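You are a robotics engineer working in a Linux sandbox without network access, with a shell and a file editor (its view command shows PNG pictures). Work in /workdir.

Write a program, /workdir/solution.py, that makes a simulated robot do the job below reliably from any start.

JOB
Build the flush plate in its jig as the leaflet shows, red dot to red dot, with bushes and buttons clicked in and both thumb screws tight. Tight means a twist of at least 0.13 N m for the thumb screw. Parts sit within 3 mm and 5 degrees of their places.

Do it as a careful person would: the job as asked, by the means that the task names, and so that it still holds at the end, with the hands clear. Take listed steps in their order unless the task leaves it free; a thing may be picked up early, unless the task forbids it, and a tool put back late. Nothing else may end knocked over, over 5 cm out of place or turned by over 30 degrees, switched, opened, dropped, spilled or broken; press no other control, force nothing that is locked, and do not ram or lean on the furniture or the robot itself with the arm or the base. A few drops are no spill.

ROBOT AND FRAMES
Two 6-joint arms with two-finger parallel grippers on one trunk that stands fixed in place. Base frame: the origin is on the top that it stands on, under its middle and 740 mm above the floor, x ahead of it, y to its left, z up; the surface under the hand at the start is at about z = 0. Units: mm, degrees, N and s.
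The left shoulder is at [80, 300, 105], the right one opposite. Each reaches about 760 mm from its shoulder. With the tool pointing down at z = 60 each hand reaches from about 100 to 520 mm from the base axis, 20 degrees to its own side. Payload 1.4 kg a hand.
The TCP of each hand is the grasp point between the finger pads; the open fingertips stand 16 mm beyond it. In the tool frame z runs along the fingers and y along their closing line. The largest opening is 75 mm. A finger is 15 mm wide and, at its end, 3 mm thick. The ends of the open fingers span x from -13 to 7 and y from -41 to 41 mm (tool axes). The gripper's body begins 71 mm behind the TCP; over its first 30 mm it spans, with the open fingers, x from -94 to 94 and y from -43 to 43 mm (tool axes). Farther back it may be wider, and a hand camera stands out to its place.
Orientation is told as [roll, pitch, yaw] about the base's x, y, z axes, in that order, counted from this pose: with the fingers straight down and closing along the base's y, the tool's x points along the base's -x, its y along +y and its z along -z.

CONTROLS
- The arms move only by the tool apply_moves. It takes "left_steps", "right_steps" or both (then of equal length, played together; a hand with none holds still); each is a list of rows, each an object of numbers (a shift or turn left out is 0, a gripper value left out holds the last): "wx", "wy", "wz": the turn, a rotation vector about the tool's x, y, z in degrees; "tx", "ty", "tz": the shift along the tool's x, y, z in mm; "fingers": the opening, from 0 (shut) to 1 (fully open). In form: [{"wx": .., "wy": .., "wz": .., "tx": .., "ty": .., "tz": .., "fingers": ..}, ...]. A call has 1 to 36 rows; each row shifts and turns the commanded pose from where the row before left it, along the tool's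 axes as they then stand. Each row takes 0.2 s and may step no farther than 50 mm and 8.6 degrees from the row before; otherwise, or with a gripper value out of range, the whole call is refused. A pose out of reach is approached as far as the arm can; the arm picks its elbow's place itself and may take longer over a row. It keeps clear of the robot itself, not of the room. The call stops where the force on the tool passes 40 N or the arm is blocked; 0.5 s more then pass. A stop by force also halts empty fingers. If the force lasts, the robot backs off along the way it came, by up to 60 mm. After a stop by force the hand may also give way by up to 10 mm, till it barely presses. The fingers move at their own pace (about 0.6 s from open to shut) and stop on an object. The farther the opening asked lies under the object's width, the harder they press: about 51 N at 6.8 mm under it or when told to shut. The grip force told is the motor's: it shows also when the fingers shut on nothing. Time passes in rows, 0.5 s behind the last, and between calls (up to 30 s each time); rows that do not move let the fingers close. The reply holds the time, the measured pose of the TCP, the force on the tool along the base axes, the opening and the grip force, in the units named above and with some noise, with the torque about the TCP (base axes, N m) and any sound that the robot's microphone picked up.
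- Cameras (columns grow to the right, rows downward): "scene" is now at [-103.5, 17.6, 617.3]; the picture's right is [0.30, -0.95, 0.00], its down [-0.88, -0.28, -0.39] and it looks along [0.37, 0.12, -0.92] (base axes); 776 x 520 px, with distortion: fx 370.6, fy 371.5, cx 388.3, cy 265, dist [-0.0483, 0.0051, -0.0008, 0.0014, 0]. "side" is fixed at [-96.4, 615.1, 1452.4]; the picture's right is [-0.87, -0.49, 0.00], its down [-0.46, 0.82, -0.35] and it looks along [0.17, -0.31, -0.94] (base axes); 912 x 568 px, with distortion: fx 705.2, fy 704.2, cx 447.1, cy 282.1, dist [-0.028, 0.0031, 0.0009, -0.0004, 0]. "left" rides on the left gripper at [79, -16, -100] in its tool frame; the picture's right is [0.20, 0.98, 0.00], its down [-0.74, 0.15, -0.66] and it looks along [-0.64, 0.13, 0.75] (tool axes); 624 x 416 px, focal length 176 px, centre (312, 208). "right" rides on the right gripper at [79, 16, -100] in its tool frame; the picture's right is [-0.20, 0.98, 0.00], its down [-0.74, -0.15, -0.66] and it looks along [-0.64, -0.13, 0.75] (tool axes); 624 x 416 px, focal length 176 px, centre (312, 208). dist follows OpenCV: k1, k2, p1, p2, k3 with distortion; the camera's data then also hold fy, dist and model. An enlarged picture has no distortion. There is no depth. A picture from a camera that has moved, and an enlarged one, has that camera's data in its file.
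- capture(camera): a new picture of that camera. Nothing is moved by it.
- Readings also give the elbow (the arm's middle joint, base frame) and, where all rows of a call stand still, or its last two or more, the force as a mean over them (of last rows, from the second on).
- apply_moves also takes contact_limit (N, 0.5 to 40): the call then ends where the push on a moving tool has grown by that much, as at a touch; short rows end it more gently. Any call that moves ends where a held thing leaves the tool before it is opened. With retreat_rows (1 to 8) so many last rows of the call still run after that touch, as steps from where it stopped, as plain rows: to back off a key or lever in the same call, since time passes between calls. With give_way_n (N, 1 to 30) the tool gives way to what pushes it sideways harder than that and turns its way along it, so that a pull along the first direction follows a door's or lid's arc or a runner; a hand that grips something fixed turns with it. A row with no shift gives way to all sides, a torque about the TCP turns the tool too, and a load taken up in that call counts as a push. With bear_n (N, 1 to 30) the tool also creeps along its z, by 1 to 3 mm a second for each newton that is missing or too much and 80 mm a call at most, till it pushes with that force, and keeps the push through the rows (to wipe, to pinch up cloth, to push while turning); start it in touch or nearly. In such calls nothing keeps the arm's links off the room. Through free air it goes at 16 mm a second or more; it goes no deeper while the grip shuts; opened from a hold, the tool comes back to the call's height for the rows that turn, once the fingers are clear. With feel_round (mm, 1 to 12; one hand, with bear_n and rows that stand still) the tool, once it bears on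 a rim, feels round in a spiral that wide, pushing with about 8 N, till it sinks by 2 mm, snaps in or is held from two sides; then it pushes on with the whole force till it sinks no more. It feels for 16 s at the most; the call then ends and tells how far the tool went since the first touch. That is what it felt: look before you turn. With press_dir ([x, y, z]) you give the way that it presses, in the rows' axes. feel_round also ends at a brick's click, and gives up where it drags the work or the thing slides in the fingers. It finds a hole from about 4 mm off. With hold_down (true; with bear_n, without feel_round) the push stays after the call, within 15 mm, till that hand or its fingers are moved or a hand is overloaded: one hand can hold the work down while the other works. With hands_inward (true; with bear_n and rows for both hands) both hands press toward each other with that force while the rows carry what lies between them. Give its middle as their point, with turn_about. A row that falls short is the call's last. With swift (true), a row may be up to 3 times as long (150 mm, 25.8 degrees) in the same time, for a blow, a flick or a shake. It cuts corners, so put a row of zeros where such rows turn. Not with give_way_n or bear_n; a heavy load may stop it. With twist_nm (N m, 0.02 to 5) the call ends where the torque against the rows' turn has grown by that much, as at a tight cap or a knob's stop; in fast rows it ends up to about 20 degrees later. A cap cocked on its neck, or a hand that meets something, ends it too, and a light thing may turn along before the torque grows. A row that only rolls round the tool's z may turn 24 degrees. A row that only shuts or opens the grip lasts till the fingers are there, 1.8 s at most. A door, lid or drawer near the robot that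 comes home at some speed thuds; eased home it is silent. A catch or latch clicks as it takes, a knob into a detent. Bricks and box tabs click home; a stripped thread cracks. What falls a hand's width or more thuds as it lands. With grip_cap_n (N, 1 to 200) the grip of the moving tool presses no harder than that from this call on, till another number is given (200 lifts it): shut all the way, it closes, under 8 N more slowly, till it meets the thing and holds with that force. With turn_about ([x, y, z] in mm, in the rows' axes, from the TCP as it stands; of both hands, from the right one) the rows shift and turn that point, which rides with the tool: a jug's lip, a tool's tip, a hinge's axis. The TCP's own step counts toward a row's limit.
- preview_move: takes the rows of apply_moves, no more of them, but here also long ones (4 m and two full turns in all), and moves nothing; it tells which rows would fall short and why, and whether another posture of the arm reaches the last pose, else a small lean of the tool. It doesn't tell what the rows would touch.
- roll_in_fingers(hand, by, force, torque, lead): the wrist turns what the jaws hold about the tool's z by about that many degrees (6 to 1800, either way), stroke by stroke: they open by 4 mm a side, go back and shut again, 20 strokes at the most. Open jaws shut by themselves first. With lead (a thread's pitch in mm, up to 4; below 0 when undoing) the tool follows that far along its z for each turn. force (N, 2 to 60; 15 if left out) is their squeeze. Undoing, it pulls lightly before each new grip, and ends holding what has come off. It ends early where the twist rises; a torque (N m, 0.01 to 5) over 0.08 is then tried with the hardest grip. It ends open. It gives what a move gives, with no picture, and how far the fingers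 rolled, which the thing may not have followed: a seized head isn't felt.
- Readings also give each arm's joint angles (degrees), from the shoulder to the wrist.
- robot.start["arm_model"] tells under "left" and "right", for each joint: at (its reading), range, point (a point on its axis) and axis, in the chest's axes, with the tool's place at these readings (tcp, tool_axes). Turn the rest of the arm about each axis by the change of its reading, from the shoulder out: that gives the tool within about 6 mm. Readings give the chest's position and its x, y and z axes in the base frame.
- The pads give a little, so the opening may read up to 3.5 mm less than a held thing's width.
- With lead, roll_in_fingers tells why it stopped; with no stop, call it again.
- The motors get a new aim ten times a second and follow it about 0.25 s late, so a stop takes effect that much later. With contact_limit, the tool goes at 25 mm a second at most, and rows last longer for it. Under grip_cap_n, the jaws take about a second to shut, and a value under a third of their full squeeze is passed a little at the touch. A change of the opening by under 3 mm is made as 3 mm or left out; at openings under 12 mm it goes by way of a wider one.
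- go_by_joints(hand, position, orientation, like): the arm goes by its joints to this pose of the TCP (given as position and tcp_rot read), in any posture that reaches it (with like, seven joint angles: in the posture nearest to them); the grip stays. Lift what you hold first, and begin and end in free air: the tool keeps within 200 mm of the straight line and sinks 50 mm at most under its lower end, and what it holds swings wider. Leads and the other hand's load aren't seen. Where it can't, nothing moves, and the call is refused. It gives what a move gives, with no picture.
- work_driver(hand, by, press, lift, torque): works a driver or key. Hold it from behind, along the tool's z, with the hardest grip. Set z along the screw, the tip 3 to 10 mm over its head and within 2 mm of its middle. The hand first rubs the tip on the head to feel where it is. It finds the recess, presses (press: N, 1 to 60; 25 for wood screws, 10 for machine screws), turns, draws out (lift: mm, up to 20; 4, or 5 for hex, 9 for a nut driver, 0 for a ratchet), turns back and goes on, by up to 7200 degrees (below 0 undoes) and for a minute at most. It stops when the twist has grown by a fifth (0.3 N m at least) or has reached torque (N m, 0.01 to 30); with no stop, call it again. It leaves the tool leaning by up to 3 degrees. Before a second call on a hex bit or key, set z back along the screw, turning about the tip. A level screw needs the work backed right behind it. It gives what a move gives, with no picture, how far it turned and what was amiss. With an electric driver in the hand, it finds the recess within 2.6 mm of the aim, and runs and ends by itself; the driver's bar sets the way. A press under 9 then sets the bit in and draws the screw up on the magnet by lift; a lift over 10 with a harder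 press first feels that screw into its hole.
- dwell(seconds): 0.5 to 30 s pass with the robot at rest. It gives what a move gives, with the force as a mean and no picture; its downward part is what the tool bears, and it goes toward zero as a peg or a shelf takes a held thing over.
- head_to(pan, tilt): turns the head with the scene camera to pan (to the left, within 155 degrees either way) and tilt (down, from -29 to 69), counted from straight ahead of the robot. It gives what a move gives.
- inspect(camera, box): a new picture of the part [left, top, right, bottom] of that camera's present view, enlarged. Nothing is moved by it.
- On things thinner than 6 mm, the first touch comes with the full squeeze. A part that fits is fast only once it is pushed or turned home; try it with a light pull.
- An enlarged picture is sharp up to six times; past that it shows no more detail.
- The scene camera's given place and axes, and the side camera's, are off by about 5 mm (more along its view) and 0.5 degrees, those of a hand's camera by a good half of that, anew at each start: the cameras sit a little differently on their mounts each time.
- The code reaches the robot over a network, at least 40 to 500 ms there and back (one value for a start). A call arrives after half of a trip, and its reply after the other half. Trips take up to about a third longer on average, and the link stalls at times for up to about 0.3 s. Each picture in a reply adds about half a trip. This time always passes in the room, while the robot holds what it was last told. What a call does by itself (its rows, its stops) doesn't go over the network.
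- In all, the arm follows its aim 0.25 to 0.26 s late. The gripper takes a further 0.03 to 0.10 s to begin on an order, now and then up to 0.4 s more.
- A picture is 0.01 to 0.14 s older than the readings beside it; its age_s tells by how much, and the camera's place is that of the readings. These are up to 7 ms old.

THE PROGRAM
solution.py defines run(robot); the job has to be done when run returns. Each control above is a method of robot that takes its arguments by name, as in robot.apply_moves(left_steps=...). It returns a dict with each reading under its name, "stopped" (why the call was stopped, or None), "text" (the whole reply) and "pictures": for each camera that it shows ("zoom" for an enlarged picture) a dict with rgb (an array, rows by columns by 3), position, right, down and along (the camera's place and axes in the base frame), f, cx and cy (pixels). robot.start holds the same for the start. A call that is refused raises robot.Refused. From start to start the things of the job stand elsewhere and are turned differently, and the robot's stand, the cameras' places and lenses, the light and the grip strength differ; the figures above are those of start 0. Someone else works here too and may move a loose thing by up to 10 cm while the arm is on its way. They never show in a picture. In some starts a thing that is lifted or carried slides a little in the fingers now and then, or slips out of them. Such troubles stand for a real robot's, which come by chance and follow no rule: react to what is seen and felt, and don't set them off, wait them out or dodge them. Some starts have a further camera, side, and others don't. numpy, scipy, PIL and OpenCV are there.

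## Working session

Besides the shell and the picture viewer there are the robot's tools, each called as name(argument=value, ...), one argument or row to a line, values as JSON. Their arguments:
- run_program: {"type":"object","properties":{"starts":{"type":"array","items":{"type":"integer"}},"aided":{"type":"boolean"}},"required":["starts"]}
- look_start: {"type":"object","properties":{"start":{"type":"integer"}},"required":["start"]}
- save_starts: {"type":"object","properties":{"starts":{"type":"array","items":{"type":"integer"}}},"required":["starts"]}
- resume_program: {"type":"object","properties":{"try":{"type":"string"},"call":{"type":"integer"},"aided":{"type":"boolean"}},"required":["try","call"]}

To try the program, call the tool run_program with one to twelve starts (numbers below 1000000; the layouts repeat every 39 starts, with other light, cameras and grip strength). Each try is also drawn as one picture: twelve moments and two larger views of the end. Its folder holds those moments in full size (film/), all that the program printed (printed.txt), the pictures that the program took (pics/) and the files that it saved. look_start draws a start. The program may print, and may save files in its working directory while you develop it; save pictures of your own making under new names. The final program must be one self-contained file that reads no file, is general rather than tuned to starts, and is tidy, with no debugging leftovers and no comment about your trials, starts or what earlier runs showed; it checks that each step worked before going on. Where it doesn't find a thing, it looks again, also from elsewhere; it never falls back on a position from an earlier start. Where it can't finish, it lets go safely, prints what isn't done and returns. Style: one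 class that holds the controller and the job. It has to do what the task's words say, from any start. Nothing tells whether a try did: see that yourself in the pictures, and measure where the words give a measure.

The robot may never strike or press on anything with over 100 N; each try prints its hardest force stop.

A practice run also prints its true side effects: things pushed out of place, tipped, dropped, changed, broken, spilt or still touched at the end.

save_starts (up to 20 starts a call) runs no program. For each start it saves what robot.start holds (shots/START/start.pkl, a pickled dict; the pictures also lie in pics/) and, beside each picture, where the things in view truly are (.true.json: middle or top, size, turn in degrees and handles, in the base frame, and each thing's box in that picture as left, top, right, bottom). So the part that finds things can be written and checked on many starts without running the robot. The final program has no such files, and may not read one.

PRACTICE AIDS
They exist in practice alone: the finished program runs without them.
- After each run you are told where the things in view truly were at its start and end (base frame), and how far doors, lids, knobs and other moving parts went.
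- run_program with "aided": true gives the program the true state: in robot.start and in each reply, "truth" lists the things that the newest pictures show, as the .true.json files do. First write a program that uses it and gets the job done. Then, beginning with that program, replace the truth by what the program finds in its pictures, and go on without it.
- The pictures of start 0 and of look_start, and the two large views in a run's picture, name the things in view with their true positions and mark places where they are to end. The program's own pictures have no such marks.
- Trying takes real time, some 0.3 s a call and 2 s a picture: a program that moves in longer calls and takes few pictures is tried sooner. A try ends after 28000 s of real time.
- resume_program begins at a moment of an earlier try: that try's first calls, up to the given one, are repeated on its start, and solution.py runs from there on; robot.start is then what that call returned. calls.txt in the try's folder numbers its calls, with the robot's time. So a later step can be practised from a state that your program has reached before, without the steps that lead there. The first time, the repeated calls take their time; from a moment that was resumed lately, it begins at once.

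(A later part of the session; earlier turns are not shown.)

run_program(
  starts=[445,453,454,455,429,431,435,438,448,460,464,466],
)

```text
start 445: the program ran to its end; ended at 382 s after 319 calls; force stops 0; side effects: fp rod1 is still touched; picture: runs/055_start445/film.png
truly, at the start (base frame, mm): back frame middle [159.0, 690.0, 16.0], turned -117.0 degrees; face plate middle [393.0, 603.0, 7.0], turned 98.0 degrees; blue push rod middle [623.0, -20.0, 6.0], turned -99.0 degrees; rocker middle [538.0, 14.0, 5.0], turned 26.0 degrees; green push rod middle [436.0, -233.0, 5.0], turned -140.0 degrees; rocker middle [82.0, -121.0, 5.0], turned 135.0 degrees; spring middle [304.0, 55.0, 45.0], turned -90.0 degrees; spring middle [304.0, 15.0, 45.0], turned -90.0 degrees; spring middle [304.0, -25.0, 45.0], turned -90.0 degrees; spring middle [304.0, -65.0, 45.0], turned -90.0 degrees; guide bush middle [161.0, 52.0, 9.0], turned -19.0 degrees; thumb screw middle [505.0, 46.0, 11.0], turned -126.0 degrees; large button middle [463.0, 332.0, 8.0], turned 106.0 degrees; guide bush middle [126.0, -222.0, 9.0], turned 115.0 degrees; thumb screw middle [379.0, 7.0, 11.0], turned 77.0 degrees; small button middle [393.0, -96.0, 8.0], turned -96.0 degrees
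truly, at the end (base frame, mm): back frame middle [294.0, 280.0, 34.0], turned -90.0 degrees; face plate middle [393.0, 603.0, 7.0], turned 98.0 degrees; blue push rod middle [294.0, 342.0, 24.0], turned 143.0 degrees; rocker middle [538.0, 14.0, 5.0], turned 26.0 degrees; green push rod middle [-73.0, 243.0, 341.0], turned -25.0 degrees; rocker middle [82.0, -121.0, 5.0], turned 135.0 degrees; spring middle [301.0, 53.0, 45.0], turned -89.0 degrees; spring middle [303.0, 13.0, 45.0], turned -88.0 degrees; spring middle [304.0, -27.0, 45.0], turned -88.0 degrees; spring middle [305.0, -67.0, 45.0], turned -88.0 degrees; guide bush middle [294.0, 342.0, 23.0], turned -82.0 degrees; thumb screw middle [505.0, 46.0, 11.0], turned -126.0 degrees; large button middle [463.0, 332.0, 8.0], turned 106.0 degrees; guide bush middle [294.0, 218.0, 23.0], turned -70.0 degrees; thumb screw middle [379.0, 7.0, 11.0], turned 77.0 degrees; small button middle [393.0, -96.0, 8.0], turned -96.0 degrees
Setback while trying to put in a green rod: the left arm falls short
Setback while trying to put in a green rod: the left arm falls short
Setback while trying to put in a green rod: the left arm falls short
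Setback while trying to put in a green rod: the left arm falls short
Setback while trying to put in a green rod: the left arm falls short
Setback while trying to put in a green rod: the left arm falls short
Setback while trying to put in a green rod: the left arm falls short
Setback while trying to put in a green rod: the left arm falls short
Setback while trying to put in a green rod: the left arm falls short
Setback while trying to put in a green rod: the left arm falls short
Setback while trying to put in a green rod: the left arm falls short
Setback while trying to put in a green rod: the left arm falls short
Setback while trying to put in a green rod: the left arm falls short
Setback while trying to put in a green rod: the left arm falls short
Setback while trying to put in a green rod: the left arm falls short
Setback while trying to clear the hands: the left arm falls short
Setback while trying to clear the hands: the left arm falls short
Not done: put in a green rod, put in a rocker, put in a rocker, put in a spring, put in a spring, put in a spring, put in a spring, look over the inner parts, put in a plate, put in a screw, put in a screw, tighten a screw, tighten a screw, look over the inner parts, put in a large button, put in a small button, click in a large button, click in a small button

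start 453: the program ran to its end; ended at 4977 s after 3336 calls; force stops 0; side effects: none; picture: runs/055_start453/film.png
truly, at the start (base frame, mm): back frame middle [135.0, 639.0, 16.0], turned -124.0 degrees; face plate middle [410.0, 721.0, 7.0], turned 88.0 degrees; blue push rod middle [136.0, 281.0, 5.0], turned -6.0 degrees; rocker middle [170.0, 54.0, 5.0], turned 139.0 degrees; green push rod middle [132.0, 112.0, 5.0], turned -102.0 degrees; rocker middle [58.0, 70.0, 5.0], turned 145.0 degrees; spring middle [327.0, 29.0, 45.0], turned -81.0 degrees; spring middle [333.0, -11.0, 45.0], turned -81.0 degrees; spring middle [340.0, -50.0, 45.0], turned -81.0 degrees; spring middle [346.0, -90.0, 45.0], turned -81.0 degrees; guide bush middle [116.0, -97.0, 9.0], turned 149.0 degrees; thumb screw middle [247.0, -240.0, 11.0], turned -124.0 degrees; large button middle [468.0, 313.0, 8.0], turned -50.0 degrees; guide bush middle [467.0, 34.0, 9.0], turned -53.0 degrees; thumb screw middle [448.0, -209.0, 11.0], turned -23.0 degrees; small button middle [609.0, -5.0, 8.0], turned -123.0 degrees
truly, at the end (base frame, mm): back frame middle [295.0, 280.0, 34.0], turned -90.0 degrees; face plate middle [296.0, 281.0, 41.0], turned -90.0 degrees; blue push rod middle [295.0, 342.0, 24.0], turned -4.0 degrees; rocker middle [296.0, 352.0, 46.0], turned 90.0 degrees; green push rod middle [296.0, 218.0, 24.0], turned -42.0 degrees; rocker middle [295.0, 208.0, 45.0], turned -90.0 degrees; spring middle [277.0, 294.0, 37.0], turned -95.0 degrees; spring middle [314.0, 294.0, 37.0], turned -28.0 degrees; spring middle [278.0, 240.0, 37.0], turned -105.0 degrees; spring middle [314.0, 240.0, 37.0], turned 16.0 degrees; guide bush middle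 [295.0, 342.0, 23.0], turned 59.0 degrees; thumb screw middle [282.0, 197.0, 50.0], turned 115.0 degrees; large button middle [468.0, 313.0, 8.0], turned -50.0 degrees; guide bush middle [295.0, 218.0, 23.0], turned 119.0 degrees; thumb screw middle [295.0, 394.0, 45.0], turned 73.0 degrees; small button middle [609.0, -5.0, 8.0], turned -123.0 degrees
Setback while trying to put in a green rod: the green rod or its place is not seen
Setback while trying to put in a screw: the screw does not go into its place
Setback while trying to put in a screw: stopped in row 12 (right hand): the held thing left the tool; the commanded pose is now the measured one
Setback while trying to tighten a screw: the screw does not sit in its place
Setback while trying to put in a screw: no screw is found
Setback while trying to put in a screw: no screw is found
Setback while trying to put in a screw: no screw is found
Setback while trying to put in a screw: no screw is found
Setback while trying to put in a screw: no screw is found
Setback while trying to put in a screw: no grasp takes the screw to its place
Setback while trying to put in a screw: no screw is found
Setback while trying to put in a screw: no screw is found
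Setback while trying to put in a screw: no screw is found
Setback while trying to put in a screw: no screw is found
Setback while trying to put in a screw: no screw is found
Setback while trying to put in a screw: no screw is found
Setback while trying to put in a screw: no screw is found
Not done: put in a screw, tighten a screw, look over the inner parts, put in a large button, put in a small button, click in a large button, click in a small button

start 454: the program ran to its end; ended at 1239 s after 907 calls; force stops 0; side effects: none; picture: runs/055_start454/film.png
truly, at the start (base frame, mm): back frame middle [147.0, 33.0, 16.0], turned -100.0 degrees; face plate middle [531.0, 151.0, 7.0], turned -150.0 degrees; blue push rod middle [75.0, -545.0, 5.0], turned -145.0 degrees; rocker middle [457.0, -735.0, 5.0], turned -136.0 degrees; green push rod middle [406.0, -692.0, 5.0], turned 11.0 degrees; rocker middle [484.0, -523.0, 5.0], turned -40.0 degrees; spring middle [275.0, -449.0, 45.0], turned -85.0 degrees; spring middle [278.0, -489.0, 45.0], turned -85.0 degrees; spring middle [282.0, -529.0, 45.0], turned -85.0 degrees; spring middle [285.0, -569.0, 45.0], turned -85.0 degrees; guide bush middle [469.0, -251.0, 9.0], turned 71.0 degrees; thumb screw middle [175.0, -341.0, 15.0], turned 173.0 degrees; large button middle [473.0, -363.0, 8.0], turned 35.0 degrees; guide bush middle [246.0, -722.0, 9.0], turned 89.0 degrees; thumb screw middle [365.0, -428.0, 11.0], turned 127.0 degrees; small button middle [382.0, -530.0, 8.0], turned 95.0 degrees
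truly, at the end (base frame, mm): back frame middle [295.0, -220.0, 34.0], turned -90.0 degrees; face plate middle [295.0, -221.0, 41.0], turned -90.0 degrees; blue push rod middle [294.0, -159.0, 24.0], turned 164.0 degrees; rocker middle [294.0, -293.0, 46.0], turned -90.0 degrees; green push rod middle [295.0, -283.0, 24.0], turned 57.0 degrees; rocker middle [294.0, -148.0, 46.0], turned 92.0 degrees; spring middle [276.0, -207.0, 37.0], turned -74.0 degrees; spring middle [313.0, -207.0, 37.0], turned -28.0 degrees; spring middle [276.0, -261.0, 37.0], turned -59.0 degrees; spring middle [312.0, -261.0, 37.0], turned -74.0 degrees; guide bush middle [295.0, -158.0, 23.0], turned 86.0 degrees; thumb screw middle [295.0, -334.0, 45.0], turned -42.0 degrees; large button middle [295.0, -177.0, 48.0], turned 90.0 degrees; guide bush middle [295.0, -282.0, 23.0], turned -100.0 degrees; thumb screw middle [295.0, -106.0, 45.0], turned 148.0 degrees; small button middle [295.0, -280.0, 48.0], turned 90.0 degrees
The flush plate is built.

start 455: the program ran to its end; ended at 2332 s after 1338 calls; force stops 0; side effects: none; picture: runs/055_start455/film.png
truly, at the start (base frame, mm): back frame middle [163.0, -16.0, 16.0], turned -96.0 degrees; face plate middle [430.0, -13.0, 7.0], turned -77.0 degrees; blue push rod middle [50.0, -478.0, 5.0], turned 18.0 degrees; rocker middle [79.0, -725.0, 5.0], turned 41.0 degrees; green push rod middle [122.0, -491.0, 5.0], turned -72.0 degrees; rocker middle [367.0, -631.0, 5.0], turned -63.0 degrees; spring middle [289.0, -540.0, 45.0], turned -90.0 degrees; spring middle [289.0, -580.0, 45.0], turned -90.0 degrees; spring middle [289.0, -620.0, 45.0], turned -90.0 degrees; spring middle [289.0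, -660.0, 45.0], turned -90.0 degrees; guide bush middle [473.0, -527.0, 9.0], turned 118.0 degrees; thumb screw middle [141.0, -402.0, 11.0], turned 170.0 degrees; large button middle [438.0, -244.0, 8.0], turned -157.0 degrees; guide bush middle [593.0, -742.0, 9.0], turned 60.0 degrees; thumb screw middle [337.0, -514.0, 11.0], turned -124.0 degrees; small button middle [476.0, -659.0, 8.0], turned 46.0 degrees
truly, at the end (base frame, mm): back frame middle [296.0, -320.0, 34.0], turned -90.0 degrees; face plate middle [296.0, -321.0, 41.0], turned -90.0 degrees; blue push rod middle [296.0, -258.0, 24.0], turned 159.0 degrees; green push rod middle [295.0, -382.0, 24.0], turned 31.0 degrees; rocker middle [295.0, -393.0, 46.0], turned -90.0 degrees; spring middle [277.0, -306.0, 37.0], turned -28.0 degrees; spring middle [313.0, -306.0, 37.0], turned -75.0 degrees; spring middle [277.0, -361.0, 37.0], turned -42.0 degrees; spring middle [313.0, -360.0, 37.0], turned -31.0 degrees; guide bush middle [296.0, -258.0, 23.0], turned 180.0 degrees; thumb screw middle [296.0, -434.0, 45.0], turned 137.0 degrees; large button middle [296.0, -277.0, 48.0], turned -90.0 degrees; guide bush middle [296.0, -382.0, 23.0], turned 76.0 degrees; thumb screw middle [296.0, -206.0, 45.0], turned 91.0 degrees; small button middle [296.0, -380.0, 48.0], turned 90.0 degrees; parts board middle [265.0, -640.0, 20.0], turned -90.0 degrees
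Setback while trying to put in a bush: the bush cannot be got hold of
Setback while trying to put in a screw: no screw is found
The flush plate is built.

start 429: the program ran to its end; ended at 1278 s after 831 calls; force stops 0; side effects: none; picture: runs/055_start429/film.png
truly, at the start (base frame, mm): back frame middle [219.0, 504.0, 16.0], turned 118.0 degrees; face plate middle [494.0, 569.0, 7.0], turned 56.0 degrees; blue push rod middle [393.0, -145.0, 5.0], turned 85.0 degrees; rocker middle [54.0, -149.0, 5.0], turned -70.0 degrees; green push rod middle [213.0, -129.0, 21.0], turned 71.0 degrees; rocker middle [574.0, -177.0, 5.0], turned 170.0 degrees; spring middle [289.0, -40.0, 45.0], turned -90.0 degrees; spring middle [289.0, -80.0, 45.0], turned -90.0 degrees; spring middle [289.0, -120.0, 45.0], turned -90.0 degrees; spring middle [289.0, -160.0, 45.0], turned -90.0 degrees; guide bush middle [422.0, 271.0, 9.0], turned -48.0 degrees; thumb screw middle [169.0, -257.0, 11.0], turned 120.0 degrees; large button middle [467.0, 41.0, 8.0], turned -93.0 degrees; guide bush middle [356.0, -215.0, 9.0], turned 65.0 degrees; thumb screw middle [211.0, -327.0, 11.0], turned 93.0 degrees; small button middle [450.0, -74.0, 8.0], turned 94.0 degrees
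truly, at the end (base frame, mm): back frame middle [296.0, 179.0, 34.0], turned -90.0 degrees; face plate middle [295.0, 180.0, 41.0], turned -90.0 degrees; blue push rod middle [295.0, 241.0, 24.0], turned -149.0 degrees; rocker middle [295.0, 251.0, 46.0], turned 89.0 degrees; green push rod middle [295.0, 117.0, 24.0], turned -28.0 degrees; rocker middle [295.0, 107.0, 46.0], turned -90.0 degrees; spring middle [277.0, 193.0, 37.0], turned -90.0 degrees; spring middle [313.0, 194.0, 37.0], turned -75.0 degrees; spring middle [278.0, 140.0, 37.0], turned -60.0 degrees; spring middle [314.0, 139.0, 37.0], turned -119.0 degrees; thumb screw middle [296.0, 65.0, 45.0], turned 45.0 degrees; large button middle [296.0, 222.0, 48.0], turned -90.0 degrees; guide bush middle [296.0, 117.0, 23.0], turned 115.0 degrees; thumb screw middle [296.0, 293.0, 45.0], turned 80.0 degrees; small button middle [296.0, 119.0, 48.0], turned 90.0 degrees; parts board middle [264.0, -140.0, 20.0], turned -90.0 degrees
The flush plate is built.

start 431: the program ran to its end; ended at 1423 s after 961 calls; force stops 0; side effects: none; picture: runs/055_start431/film.png
truly, at the start (base frame, mm): back frame middle [197.0, 56.0, 16.0], turned -61.0 degrees; face plate middle [540.0, 4.0, 7.0], turned -4.0 degrees; blue push rod middle [423.0, -614.0, 5.0], turned -12.0 degrees; rocker middle [173.0, -773.0, 5.0], turned 22.0 degrees; green push rod middle [407.0, -695.0, 5.0], turned 98.0 degrees; rocker middle [170.0, -606.0, 5.0], turned 22.0 degrees; spring middle [289.0, -540.0, 45.0], turned -90.0 degrees; spring middle [289.0, -580.0, 45.0], turned -90.0 degrees; spring middle [289.0, -620.0, 45.0], turned -90.0 degrees; spring middle [289.0, -660.0, 45.0], turned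 -90.0 degrees; guide bush middle [138.0, -345.0, 9.0], turned -171.0 degrees; thumb screw middle [350.0, -497.0, 11.0], turned -29.0 degrees; large button middle [39.0, -510.0, 8.0], turned 50.0 degrees; guide bush middle [405.0, -785.0, 9.0], turned -113.0 degrees; thumb screw middle [310.0, -796.0, 11.0], turned 6.0 degrees; small button middle [523.0, -704.0, 8.0], turned 173.0 degrees
truly, at the end (base frame, mm): back frame middle [295.0, -320.0, 34.0], turned -90.0 degrees; face plate middle [295.0, -321.0, 41.0], turned -90.0 degrees; blue push rod middle [294.0, -259.0, 24.0], turned 0.0 degrees; rocker middle [295.0, -393.0, 46.0], turned -90.0 degrees; green push rod middle [295.0, -383.0, 24.0], turned 35.0 degrees; rocker middle [294.0, -248.0, 46.0], turned 91.0 degrees; spring middle [276.0, -307.0, 37.0], turned -44.0 degrees; spring middle [312.0, -306.0, 37.0], turned -60.0 degrees; spring middle [277.0, -361.0, 37.0], turned -76.0 degrees; spring middle [313.0, -361.0, 37.0], turned -1.0 degrees; guide bush middle [295.0, -258.0, 23.0], turned -168.0 degrees; thumb screw middle [295.0, -206.0, 45.0], turned 121.0 degrees; large button middle [295.0, -277.0, 48.0], turned 91.0 degrees; guide bush middle [295.0, -382.0, 23.0], turned 69.0 degrees; thumb screw middle [295.0, -434.0, 45.0], turned 136.0 degrees; small button middle [295.0, -380.0, 48.0], turned 90.0 degrees
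The flush plate is built.

start 435: the program ran to its end; ended at 1356 s after 914 calls; force stops 0; side effects: none; picture: runs/055_start435/film.png
truly, at the start (base frame, mm): back frame middle [160.0, 498.0, 16.0], turned 126.0 degrees; face plate middle [503.0, 452.0, 7.0], turned -115.0 degrees; blue push rod middle [411.0, 18.0, 5.0], turned 102.0 degrees; rocker middle [127.0, -240.0, 5.0], turned -83.0 degrees; green push rod middle [105.0, -124.0, 5.0], turned -40.0 degrees; rocker middle [511.0, -401.0, 5.0], turned -71.0 degrees; spring middle [289.0, -140.0, 45.0], turned -90.0 degrees; spring middle [289.0, -180.0, 45.0], turned -90.0 degrees; spring middle [289.0, -220.0, 45.0], turned -90.0 degrees; spring middle [289.0, -260.0, 45.0], turned -90.0 degrees; guide bush middle [444.0, 148.0, 9.0], turned -119.0 degrees; thumb screw middle [404.0, -399.0, 11.0], turned 164.0 degrees; large button middle [488.0, 49.0, 8.0], turned -92.0 degrees; guide bush middle [461.0, -223.0, 9.0], turned -84.0 degrees; thumb screw middle [319.0, -100.0, 15.0], turned -81.0 degrees; small button middle [231.0, -460.0, 8.0], turned 44.0 degrees
truly, at the end (base frame, mm): back frame middle [296.0, 80.0, 34.0], turned -90.0 degrees; face plate middle [296.0, 81.0, 41.0], turned -90.0 degrees; blue push rod middle [295.0, 142.0, 24.0], turned 16.0 degrees; rocker middle [296.0, 8.0, 46.0], turned -90.0 degrees; green push rod middle [296.0, 18.0, 24.0], turned 42.0 degrees; spring middle [278.0, 94.0, 37.0], turned -103.0 degrees; spring middle [313.0, 94.0, 37.0], turned -30.0 degrees; spring middle [278.0, 40.0, 37.0], turned -75.0 degrees; spring middle [314.0, 40.0, 37.0], turned -9.0 degrees; guide bush middle [296.0, 142.0, 23.0], turned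 -153.0 degrees; thumb screw middle [296.0, -34.0, 45.0], turned -166.0 degrees; large button middle [296.0, 123.0, 48.0], turned -90.0 degrees; guide bush middle [296.0, 18.0, 23.0], turned -20.0 degrees; thumb screw middle [296.0, 194.0, 45.0], turned -136.0 degrees; small button middle [296.0, 20.0, 48.0], turned 90.0 degrees; parts board middle [265.0, -240.0, 20.0], turned -90.0 degrees
The flush plate is built.

start 438: the program ran to its end; ended at 1905 s after 1121 calls; force stops 0; side effects: none; picture: runs/055_start438/film.png
truly, at the start (base frame, mm): back frame middle [73.0, 512.0, 16.0], turned -2.0 degrees; face plate middle [320.0, 548.0, 7.0], turned 86.0 degrees; blue push rod middle [236.0, -225.0, 21.0], turned 146.0 degrees; rocker middle [7.0, -190.0, 5.0], turned 98.0 degrees; green push rod middle [39.0, -77.0, 5.0], turned 166.0 degrees; rocker middle [338.0, -179.0, 5.0], turned 176.0 degrees; spring middle [201.0, -64.0, 45.0], turned -88.0 degrees; spring middle [202.0, -104.0, 45.0], turned -88.0 degrees; spring middle [204.0, -144.0, 45.0], turned -88.0 degrees; spring middle [206.0, -184.0, 45.0], turned -88.0 degrees; guide bush middle [54.0, 176.0, 9.0], turned -26.0 degrees; thumb screw middle [254.0, -340.0, 11.0], turned -103.0 degrees; large button middle [378.0, -21.0, 8.0], turned -126.0 degrees; guide bush middle [-10.0, 137.0, 9.0], turned 87.0 degrees; thumb screw middle [250.0, -261.0, 11.0], turned 143.0 degrees; small button middle [421.0, -279.0, 8.0], turned 77.0 degrees
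truly, at the end (base frame, mm): back frame middle [195.0, 180.0, 34.0], turned -90.0 degrees; face plate middle [195.0, 180.0, 41.0], turned -90.0 degrees; blue push rod middle [195.0, 242.0, 24.0], turned -118.0 degrees; rocker middle [195.0, 108.0, 46.0], turned -89.0 degrees; green push rod middle [195.0, 118.0, 24.0], turned -64.0 degrees; rocker middle [195.0, 252.0, 46.0], turned 90.0 degrees; spring middle [177.0, 194.0, 37.0], turned -14.0 degrees; spring middle [213.0, 194.0, 37.0], turned -1.0 degrees; spring middle [176.0, 140.0, 37.0], turned -45.0 degrees; spring middle [213.0, 141.0, 37.0], turned -103.0 degrees; guide bush middle [195.0, 118.0, 23.0], turned 96.0 degrees; thumb screw middle [195.0, 66.0, 45.0], turned 126.0 degrees; large button middle [195.0, 223.0, 48.0], turned -90.0 degrees; guide bush middle [195.0, 242.0, 23.0], turned -169.0 degrees; thumb screw middle [194.0, 294.0, 45.0], turned 111.0 degrees; small button middle [195.0, 120.0, 48.0], turned 90.0 degrees
Setback while trying to put in a rocker: the rocker cannot be put in as it is held
Setback while trying to put in a rocker: the rocker cannot be put in as it is held
The flush plate is built.

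start 448: the program ran to its end; ended at 1473 s after 859 calls; force stops 0; side effects: none; picture: runs/055_start448/film.png
truly, at the start (base frame, mm): back frame middle [149.0, 584.0, 16.0], turned 44.0 degrees; face plate middle [472.0, 712.0, 7.0], turned -108.0 degrees; blue push rod middle [350.0, -120.0, 5.0], turned 110.0 degrees; rocker middle [165.0, -164.0, 5.0], turned 142.0 degrees; green push rod middle [380.0, 56.0, 5.0], turned 130.0 degrees; rocker middle [270.0, -228.0, 5.0], turned -20.0 degrees; spring middle [289.0, 60.0, 45.0], turned -90.0 degrees; spring middle [289.0, 20.0, 45.0], turned -90.0 degrees; spring middle [289.0, -20.0, 45.0], turned -90.0 degrees; spring middle [289.0, -60.0, 45.0], turned -90.0 degrees; guide bush middle [170.0, 238.0, 9.0], turned 34.0 degrees; thumb screw middle [197.0, -81.0, 11.0], turned -13.0 degrees; large button middle [485.0, 244.0, 8.0], turned 102.0 degrees; guide bush middle [137.0, 278.0, 9.0], turned -60.0 degrees; thumb screw middle [261.0, 100.0, 11.0], turned -125.0 degrees; small button middle [474.0, 57.0, 8.0], turned 159.0 degrees
truly, at the end (base frame, mm): back frame middle [294.0, 279.0, 34.0], turned -90.0 degrees; face plate middle [294.0, 279.0, 41.0], turned -90.0 degrees; blue push rod middle [294.0, 341.0, 24.0], turned -160.0 degrees; rocker middle [293.0, 351.0, 46.0], turned 90.0 degrees; green push rod middle [295.0, 217.0, 24.0], turned 55.0 degrees; rocker middle [295.0, 207.0, 46.0], turned -91.0 degrees; spring middle [276.0, 293.0, 37.0], turned -76.0 degrees; spring middle [312.0, 293.0, 37.0], turned -75.0 degrees; spring middle [276.0, 239.0, 37.0], turned -91.0 degrees; spring middle [312.0, 239.0, 37.0], turned -31.0 degrees; guide bush middle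 [294.0, 341.0, 23.0], turned -70.0 degrees; thumb screw middle [294.0, 393.0, 45.0], turned 46.0 degrees; large button middle [294.0, 322.0, 48.0], turned 91.0 degrees; guide bush middle [294.0, 217.0, 23.0], turned -28.0 degrees; thumb screw middle [294.0, 165.0, 45.0], turned 88.0 degrees; small button middle [294.0, 219.0, 48.0], turned 90.0 degrees
Setback while trying to put in a rocker: the left arm falls short
The flush plate is built.

start 460: the program ran to its end; ended at 1431 s after 914 calls; force stops 0; side effects: none; picture: runs/055_start460/film.png
truly, at the start (base frame, mm): back frame middle [129.0, 590.0, 16.0], turned -109.0 degrees; face plate middle [373.0, 680.0, 7.0], turned 59.0 degrees; blue push rod middle [140.0, 99.0, 5.0], turned -12.0 degrees; rocker middle [541.0, -204.0, 5.0], turned -98.0 degrees; green push rod middle [332.0, -227.0, 5.0], turned -19.0 degrees; rocker middle [254.0, -226.0, 5.0], turned 51.0 degrees; spring middle [317.0, 68.0, 45.0], turned -92.0 degrees; spring middle [316.0, 28.0, 45.0], turned -92.0 degrees; spring middle [315.0, -12.0, 45.0], turned -92.0 degrees; spring middle [314.0, -52.0, 45.0], turned -92.0 degrees; guide bush middle [479.0, -27.0, 9.0], turned -13.0 degrees; thumb screw middle [322.0, -271.0, 11.0], turned 89.0 degrees; large button middle [423.0, 118.0, 8.0], turned -98.0 degrees; guide bush middle [127.0, 266.0, 9.0], turned 66.0 degrees; thumb screw middle [233.0, -165.0, 11.0], turned 116.0 degrees; small button middle [468.0, 290.0, 8.0], turned -33.0 degrees
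truly, at the end (base frame, mm): back frame middle [295.0, 280.0, 34.0], turned -90.0 degrees; face plate middle [296.0, 279.0, 41.0], turned -90.0 degrees; blue push rod middle [295.0, 342.0, 24.0], turned 141.0 degrees; rocker middle [296.0, 207.0, 46.0], turned -91.0 degrees; green push rod middle [295.0, 217.0, 24.0], turned 19.0 degrees; rocker middle [296.0, 352.0, 46.0], turned 90.0 degrees; spring middle [277.0, 294.0, 37.0], turned -89.0 degrees; spring middle [313.0, 293.0, 37.0], turned -13.0 degrees; spring middle [278.0, 239.0, 37.0], turned -104.0 degrees; spring middle [313.0, 240.0, 37.0], turned -30.0 degrees; guide bush middle [295.0, 342.0, 23.0], turned 154.0 degrees; thumb screw middle [296.0, 166.0, 45.0], turned -103.0 degrees; large button middle [295.0, 323.0, 48.0], turned -90.0 degrees; guide bush middle [295.0, 218.0, 23.0], turned 170.0 degrees; thumb screw middle [294.0, 394.0, 45.0], turned -145.0 degrees; small button middle [295.0, 220.0, 48.0], turned -90.0 degrees
The flush plate is built.

start 464: the program ran to its end; ended at 1311 s after 859 calls; force stops 0; side effects: none; picture: runs/055_start464/film.png
truly, at the start (base frame, mm): back frame middle [136.0, 559.0, 16.0], turned 28.0 degrees; face plate middle [448.0, 477.0, 7.0], turned -142.0 degrees; blue push rod middle [103.0, 169.0, 5.0], turned 146.0 degrees; rocker middle [457.0, -122.0, 5.0], turned 15.0 degrees; green push rod middle [69.0, 120.0, 5.0], turned 112.0 degrees; rocker middle [369.0, -78.0, 5.0], turned 93.0 degrees; spring middle [239.0, -90.0, 45.0], turned -90.0 degrees; spring middle [239.0, -130.0, 45.0], turned -90.0 degrees; spring middle [239.0, -170.0, 45.0], turned -90.0 degrees; spring middle [239.0, -210.0, 45.0],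 turned -90.0 degrees; guide bush middle [298.0, -108.0, 9.0], turned -82.0 degrees; thumb screw middle [382.0, -20.0, 11.0], turned 84.0 degrees; large button middle [416.0, 108.0, 8.0], turned 167.0 degrees; guide bush middle [113.0, 36.0, 9.0], turned 38.0 degrees; thumb screw middle [278.0, -50.0, 15.0], turned -78.0 degrees; small button middle [505.0, -258.0, 8.0], turned 92.0 degrees
truly, at the end (base frame, mm): back frame middle [245.0, 130.0, 34.0], turned -90.0 degrees; face plate middle [244.0, 129.0, 41.0], turned -90.0 degrees; blue push rod middle [244.0, 191.0, 24.0], turned -55.0 degrees; rocker middle [244.0, 57.0, 46.0], turned -89.0 degrees; green push rod middle [244.0, 67.0, 24.0], turned 146.0 degrees; rocker middle [243.0, 202.0, 46.0], turned 89.0 degrees; spring middle [226.0, 144.0, 37.0], turned -12.0 degrees; spring middle [262.0, 144.0, 37.0], turned -14.0 degrees; spring middle [262.0, 89.0, 37.0], turned -14.0 degrees; spring middle [226.0, 89.0, 37.0], turned -73.0 degrees; guide bush middle [245.0, 68.0, 23.0], turned 39.0 degrees; thumb screw middle [245.0, 16.0, 45.0], turned -68.0 degrees; large button middle [245.0, 173.0, 48.0], turned 90.0 degrees; guide bush middle [245.0, 192.0, 23.0], turned -51.0 degrees; thumb screw middle [244.0, 244.0, 45.0], turned -26.0 degrees; small button middle [245.0, 70.0, 48.0], turned 90.0 degrees
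Setback while trying to put in a green rod: the fingers have not got hold of the green rod
The flush plate is built.

start 466: the program ran to its end; ended at 1457 s after 837 calls; force stops 0; side effects: none; picture: runs/055_start466/film.png
truly, at the start (base frame, mm): back frame middle [57.0, 556.0, 16.0], turned 40.0 degrees; face plate middle [427.0, 728.0, 7.0], turned 28.0 degrees; blue push rod middle [407.0, 171.0, 5.0], turned -174.0 degrees; rocker middle [80.0, 47.0, 5.0], turned -77.0 degrees; green push rod middle [297.0, 157.0, 5.0], turned -59.0 degrees; rocker middle [464.0, -6.0, 5.0], turned 36.0 degrees; spring middle [215.0, 111.0, 45.0], turned -85.0 degrees; spring middle [218.0, 71.0, 45.0], turned -85.0 degrees; spring middle [222.0, 31.0, 45.0], turned -85.0 degrees; spring middle [225.0, -8.0, 45.0], turned -85.0 degrees; guide bush middle [449.0, 145.0, 9.0], turned -145.0 degrees; thumb screw middle [279.0, -161.0, 11.0], turned -146.0 degrees; large button middle [409.0, 273.0, 8.0], turned -107.0 degrees; guide bush middle [367.0, -27.0, 9.0], turned -125.0 degrees; thumb screw middle [354.0, -116.0, 11.0], turned 5.0 degrees; small button middle [321.0, 48.0, 8.0], turned -92.0 degrees
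truly, at the end (base frame, mm): back frame middle [244.0, 330.0, 34.0], turned -90.0 degrees; face plate middle [244.0, 330.0, 41.0], turned -90.0 degrees; blue push rod middle [244.0, 392.0, 24.0], turned 164.0 degrees; rocker middle [245.0, 257.0, 46.0], turned -90.0 degrees; green push rod middle [244.0, 267.0, 24.0], turned 134.0 degrees; rocker middle [243.0, 402.0, 46.0], turned 89.0 degrees; spring middle [226.0, 344.0, 37.0], turned -29.0 degrees; spring middle [262.0, 344.0, 37.0], turned -76.0 degrees; spring middle [226.0, 290.0, 37.0], turned -90.0 degrees; spring middle [262.0, 290.0, 37.0], turned 2.0 degrees; guide bush middle [244.0, 268.0, 23.0], turned 60.0 degrees; thumb screw middle [244.0, 444.0, 45.0], turned 150.0 degrees; large button middle [244.0, 373.0, 48.0], turned -90.0 degrees; guide bush middle [244.0, 392.0, 23.0], turned 97.0 degrees; thumb screw middle [244.0, 216.0, 45.0], turned 157.0 degrees; small button middle [244.0, 270.0, 48.0], turned -90.0 degrees
The flush plate is built.
```

```bash
cd /workdir && cmp solution.py tmp/solution_v55.py && echo "solution.py is the tested file"; tail -62 runs/055_start445/calls.txt | cut -c1-230 | head -40; ls -l --time-style=full-iso runs/055_start*/film.png | awk '{print $7,$9}'
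```

```text
solution.py is the tested file
258 330.1 s apply_moves
259 331.0 s apply_moves
260 331.2 s inspect
261 332.6 s apply_moves
262 333.7 s apply_moves
263 334.6 s apply_moves
264 335.5 s apply_moves
265 335.7 s inspect
266 337.2 s apply_moves
267 338.3 s apply_moves
268 339.2 s apply_moves
269 340.1 s apply_moves
270 340.3 s inspect
271 341.5 s apply_moves
272 342.6 s apply_moves
273 343.6 s apply_moves
274 344.4 s apply_moves
275 344.6 s inspect
276 346.0 s apply_moves
277 347.2 s apply_moves
278 348.1 s apply_moves
279 349.0 s apply_moves
280 349.2 s inspect
281 350.6 s apply_moves
282 351.5 s apply_moves
283 352.4 s apply_moves
284 353.3 s apply_moves
285 353.5 s inspect
286 354.7 s apply_moves
287 355.6 s apply_moves
288 356.5 s apply_moves
289 357.4 s apply_moves
290 357.6 s inspect
291 358.9 s apply_moves
292 359.8 s apply_moves
293 360.7 s apply_moves
294 361.6 s apply_moves
295 361.8 s inspect
296 363.0 s apply_moves
297 364.0 s apply_moves
00:00:00.000000000 runs/055_start429/film.png
00:00:00.000000000 runs/055_start431/film.png
00:00:00.000000000 runs/055_start435/film.png
00:00:00.000000000 runs/055_start438/film.png
00:00:00.000000000 runs/055_start445/film.png
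00:00:00.000000000 runs/055_start448/film.png
00:00:00.000000000 runs/055_start453/film.png
00:00:00.000000000 runs/055_start454/film.png
00:00:00.000000000 runs/055_start455/film.png
00:00:00.000000000 runs/055_start460/film.png
00:00:00.000000000 runs/055_start464/film.png
00:00:00.000000000 runs/055_start466/film.png
```

View /workdir/runs/055_start445/film.png

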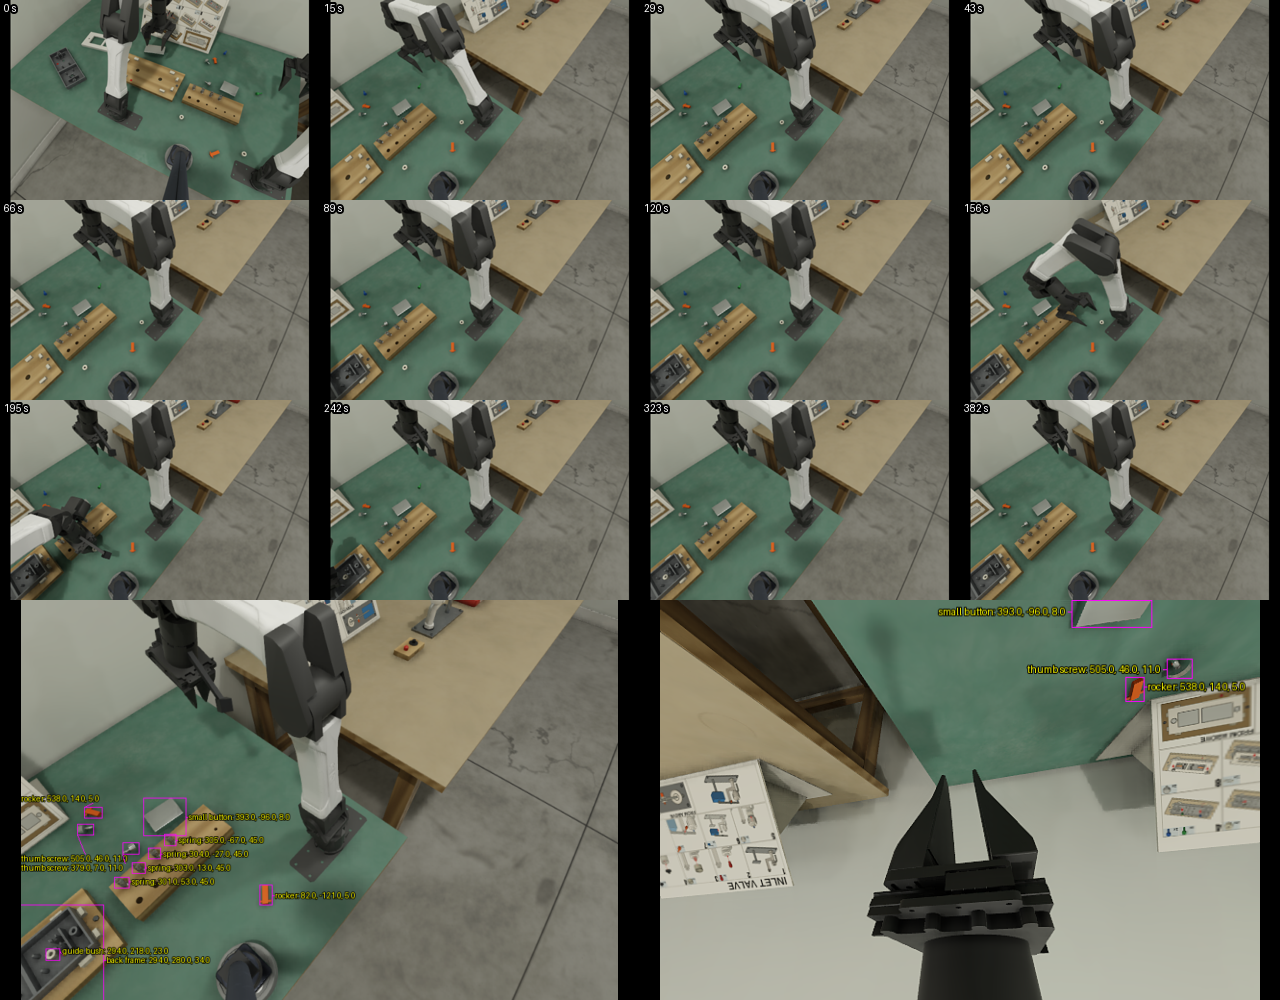

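View /workdir/runs/055_start453/film.png

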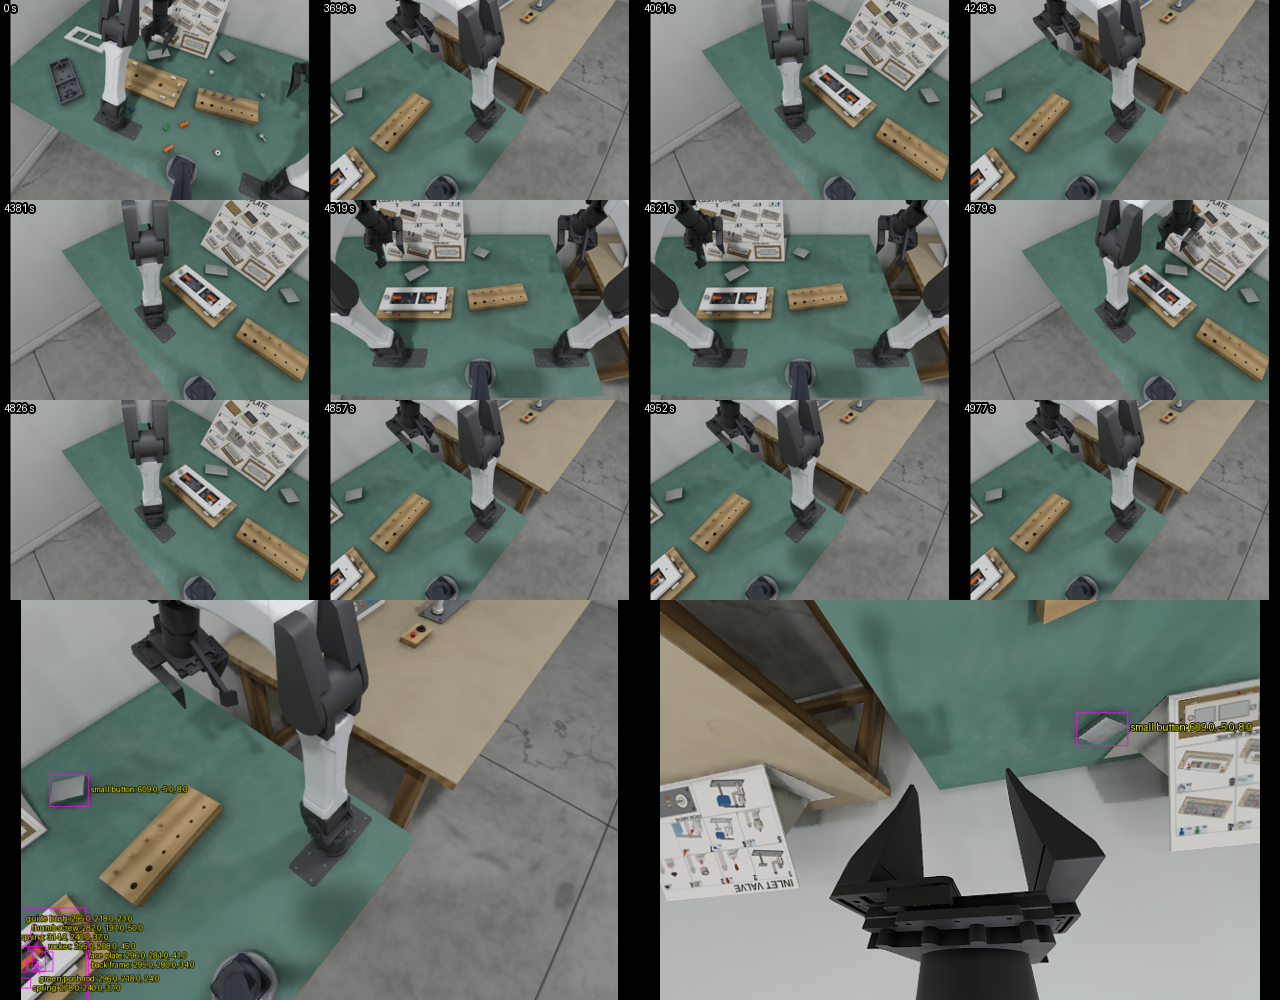

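```bash
cd /workdir && cmp solution.py tmp/solution_v55.py && echo identical && python3 -m py_compile solution.py && echo compiles && wc -l solution.py && grep -nE "open\(|np\.load|pickle|imread|imwrite|truth" solution.py | head; grep -nE "^class |^def " solution.py
```

```text
identical
compiles
2157 solution.py
28:def about(axis, degrees):
38:def shift(x=0.0, y=0.0, z=0.0):
46:def pose(position, rotation):
52:def from_twist(twist):
57:def to_twist(T):
61:def adjoint(T):
67:def carry(T, points):
72:def heading_of(way):
76:def from_segment(points, start, end):
85:def box(x0, x1, y0, y1, z0, z1):
89:def lathe(profile, x=0.0, y=0.0, sides=24):
96:def capsule(start, end, radius):
102:def planes_of(solid):
107:def model_of(solids, rings=(), step=4.0):
142:def hidden(points, eye, hulls):
191:def nearer_hand(point):
195:def reach_to(points):
200:def raised(hand, poses, height):
208:def frames_of(root, joints):
217:def joints_for(root, tool):
234:def swings_of(frames, T):
239:def rows_of(twists):
248:def pressing(hand, joints, force):
256:def finger_lines(side, opening):
262:def fingers_of(opening):
267:def camera_housing(hand):
272:def finger_points(opening):
285:def pushers_for(opening, rolls, lift, height):
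297:def body_points(hand):
302:def balls_of(hand, frames, opening=FULL_OPENING, load=()):
312:def arm_solids(hand, joints):
323:def own_clearance(frames, centres, radii):
342:def jig_model():
351:def rack_model():
359:def frame_model():
374:def plate_model():
382:def grasps_of(points, headings, width, tilts, depths, cost=0.0):
394:def pierces(points, model):
398:def set_down(model, T):
403:def kind_of(model, colour, rests, grasps=(), spins=1, entry=0, early=0, squeeze=30, support=0.45, merit=0.66,
424:def all_kinds():
475:def rests_of(rests, kind, step=10):
484:def resting(kind, sideways=50.0, turn=30.0):
490:def first_doubt(kind, T):
517:def read_map(grid, points, cell=1):
523:def disc(diameter):
560:def chroma_of(rgb):
565:def colour_cast(rgb):
575:def view_of(picture, camera, cast):
589:def coloured(view, colour):
593:def project(view, points):
601:def sample(image, pixels):
606:def fill(image, points, value, margin=0):
614:def paint(mask, view, solid, margin):
624:def level_grid(xs, ys, z):
628:def visible_edges(view, model, T, blockers):
639:def edge_slopes(view, edges, T):
649:def edge_peaks(view, pixels, across, span):
664:def search_edges(view, edges, T, basis, reach):
689:def fit_edges(view, model, start, doubt, blockers, reach):
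724:def match_outline(view, evidence, kind, rests, around):
757:class Builder:
2156:def run(robot):
```

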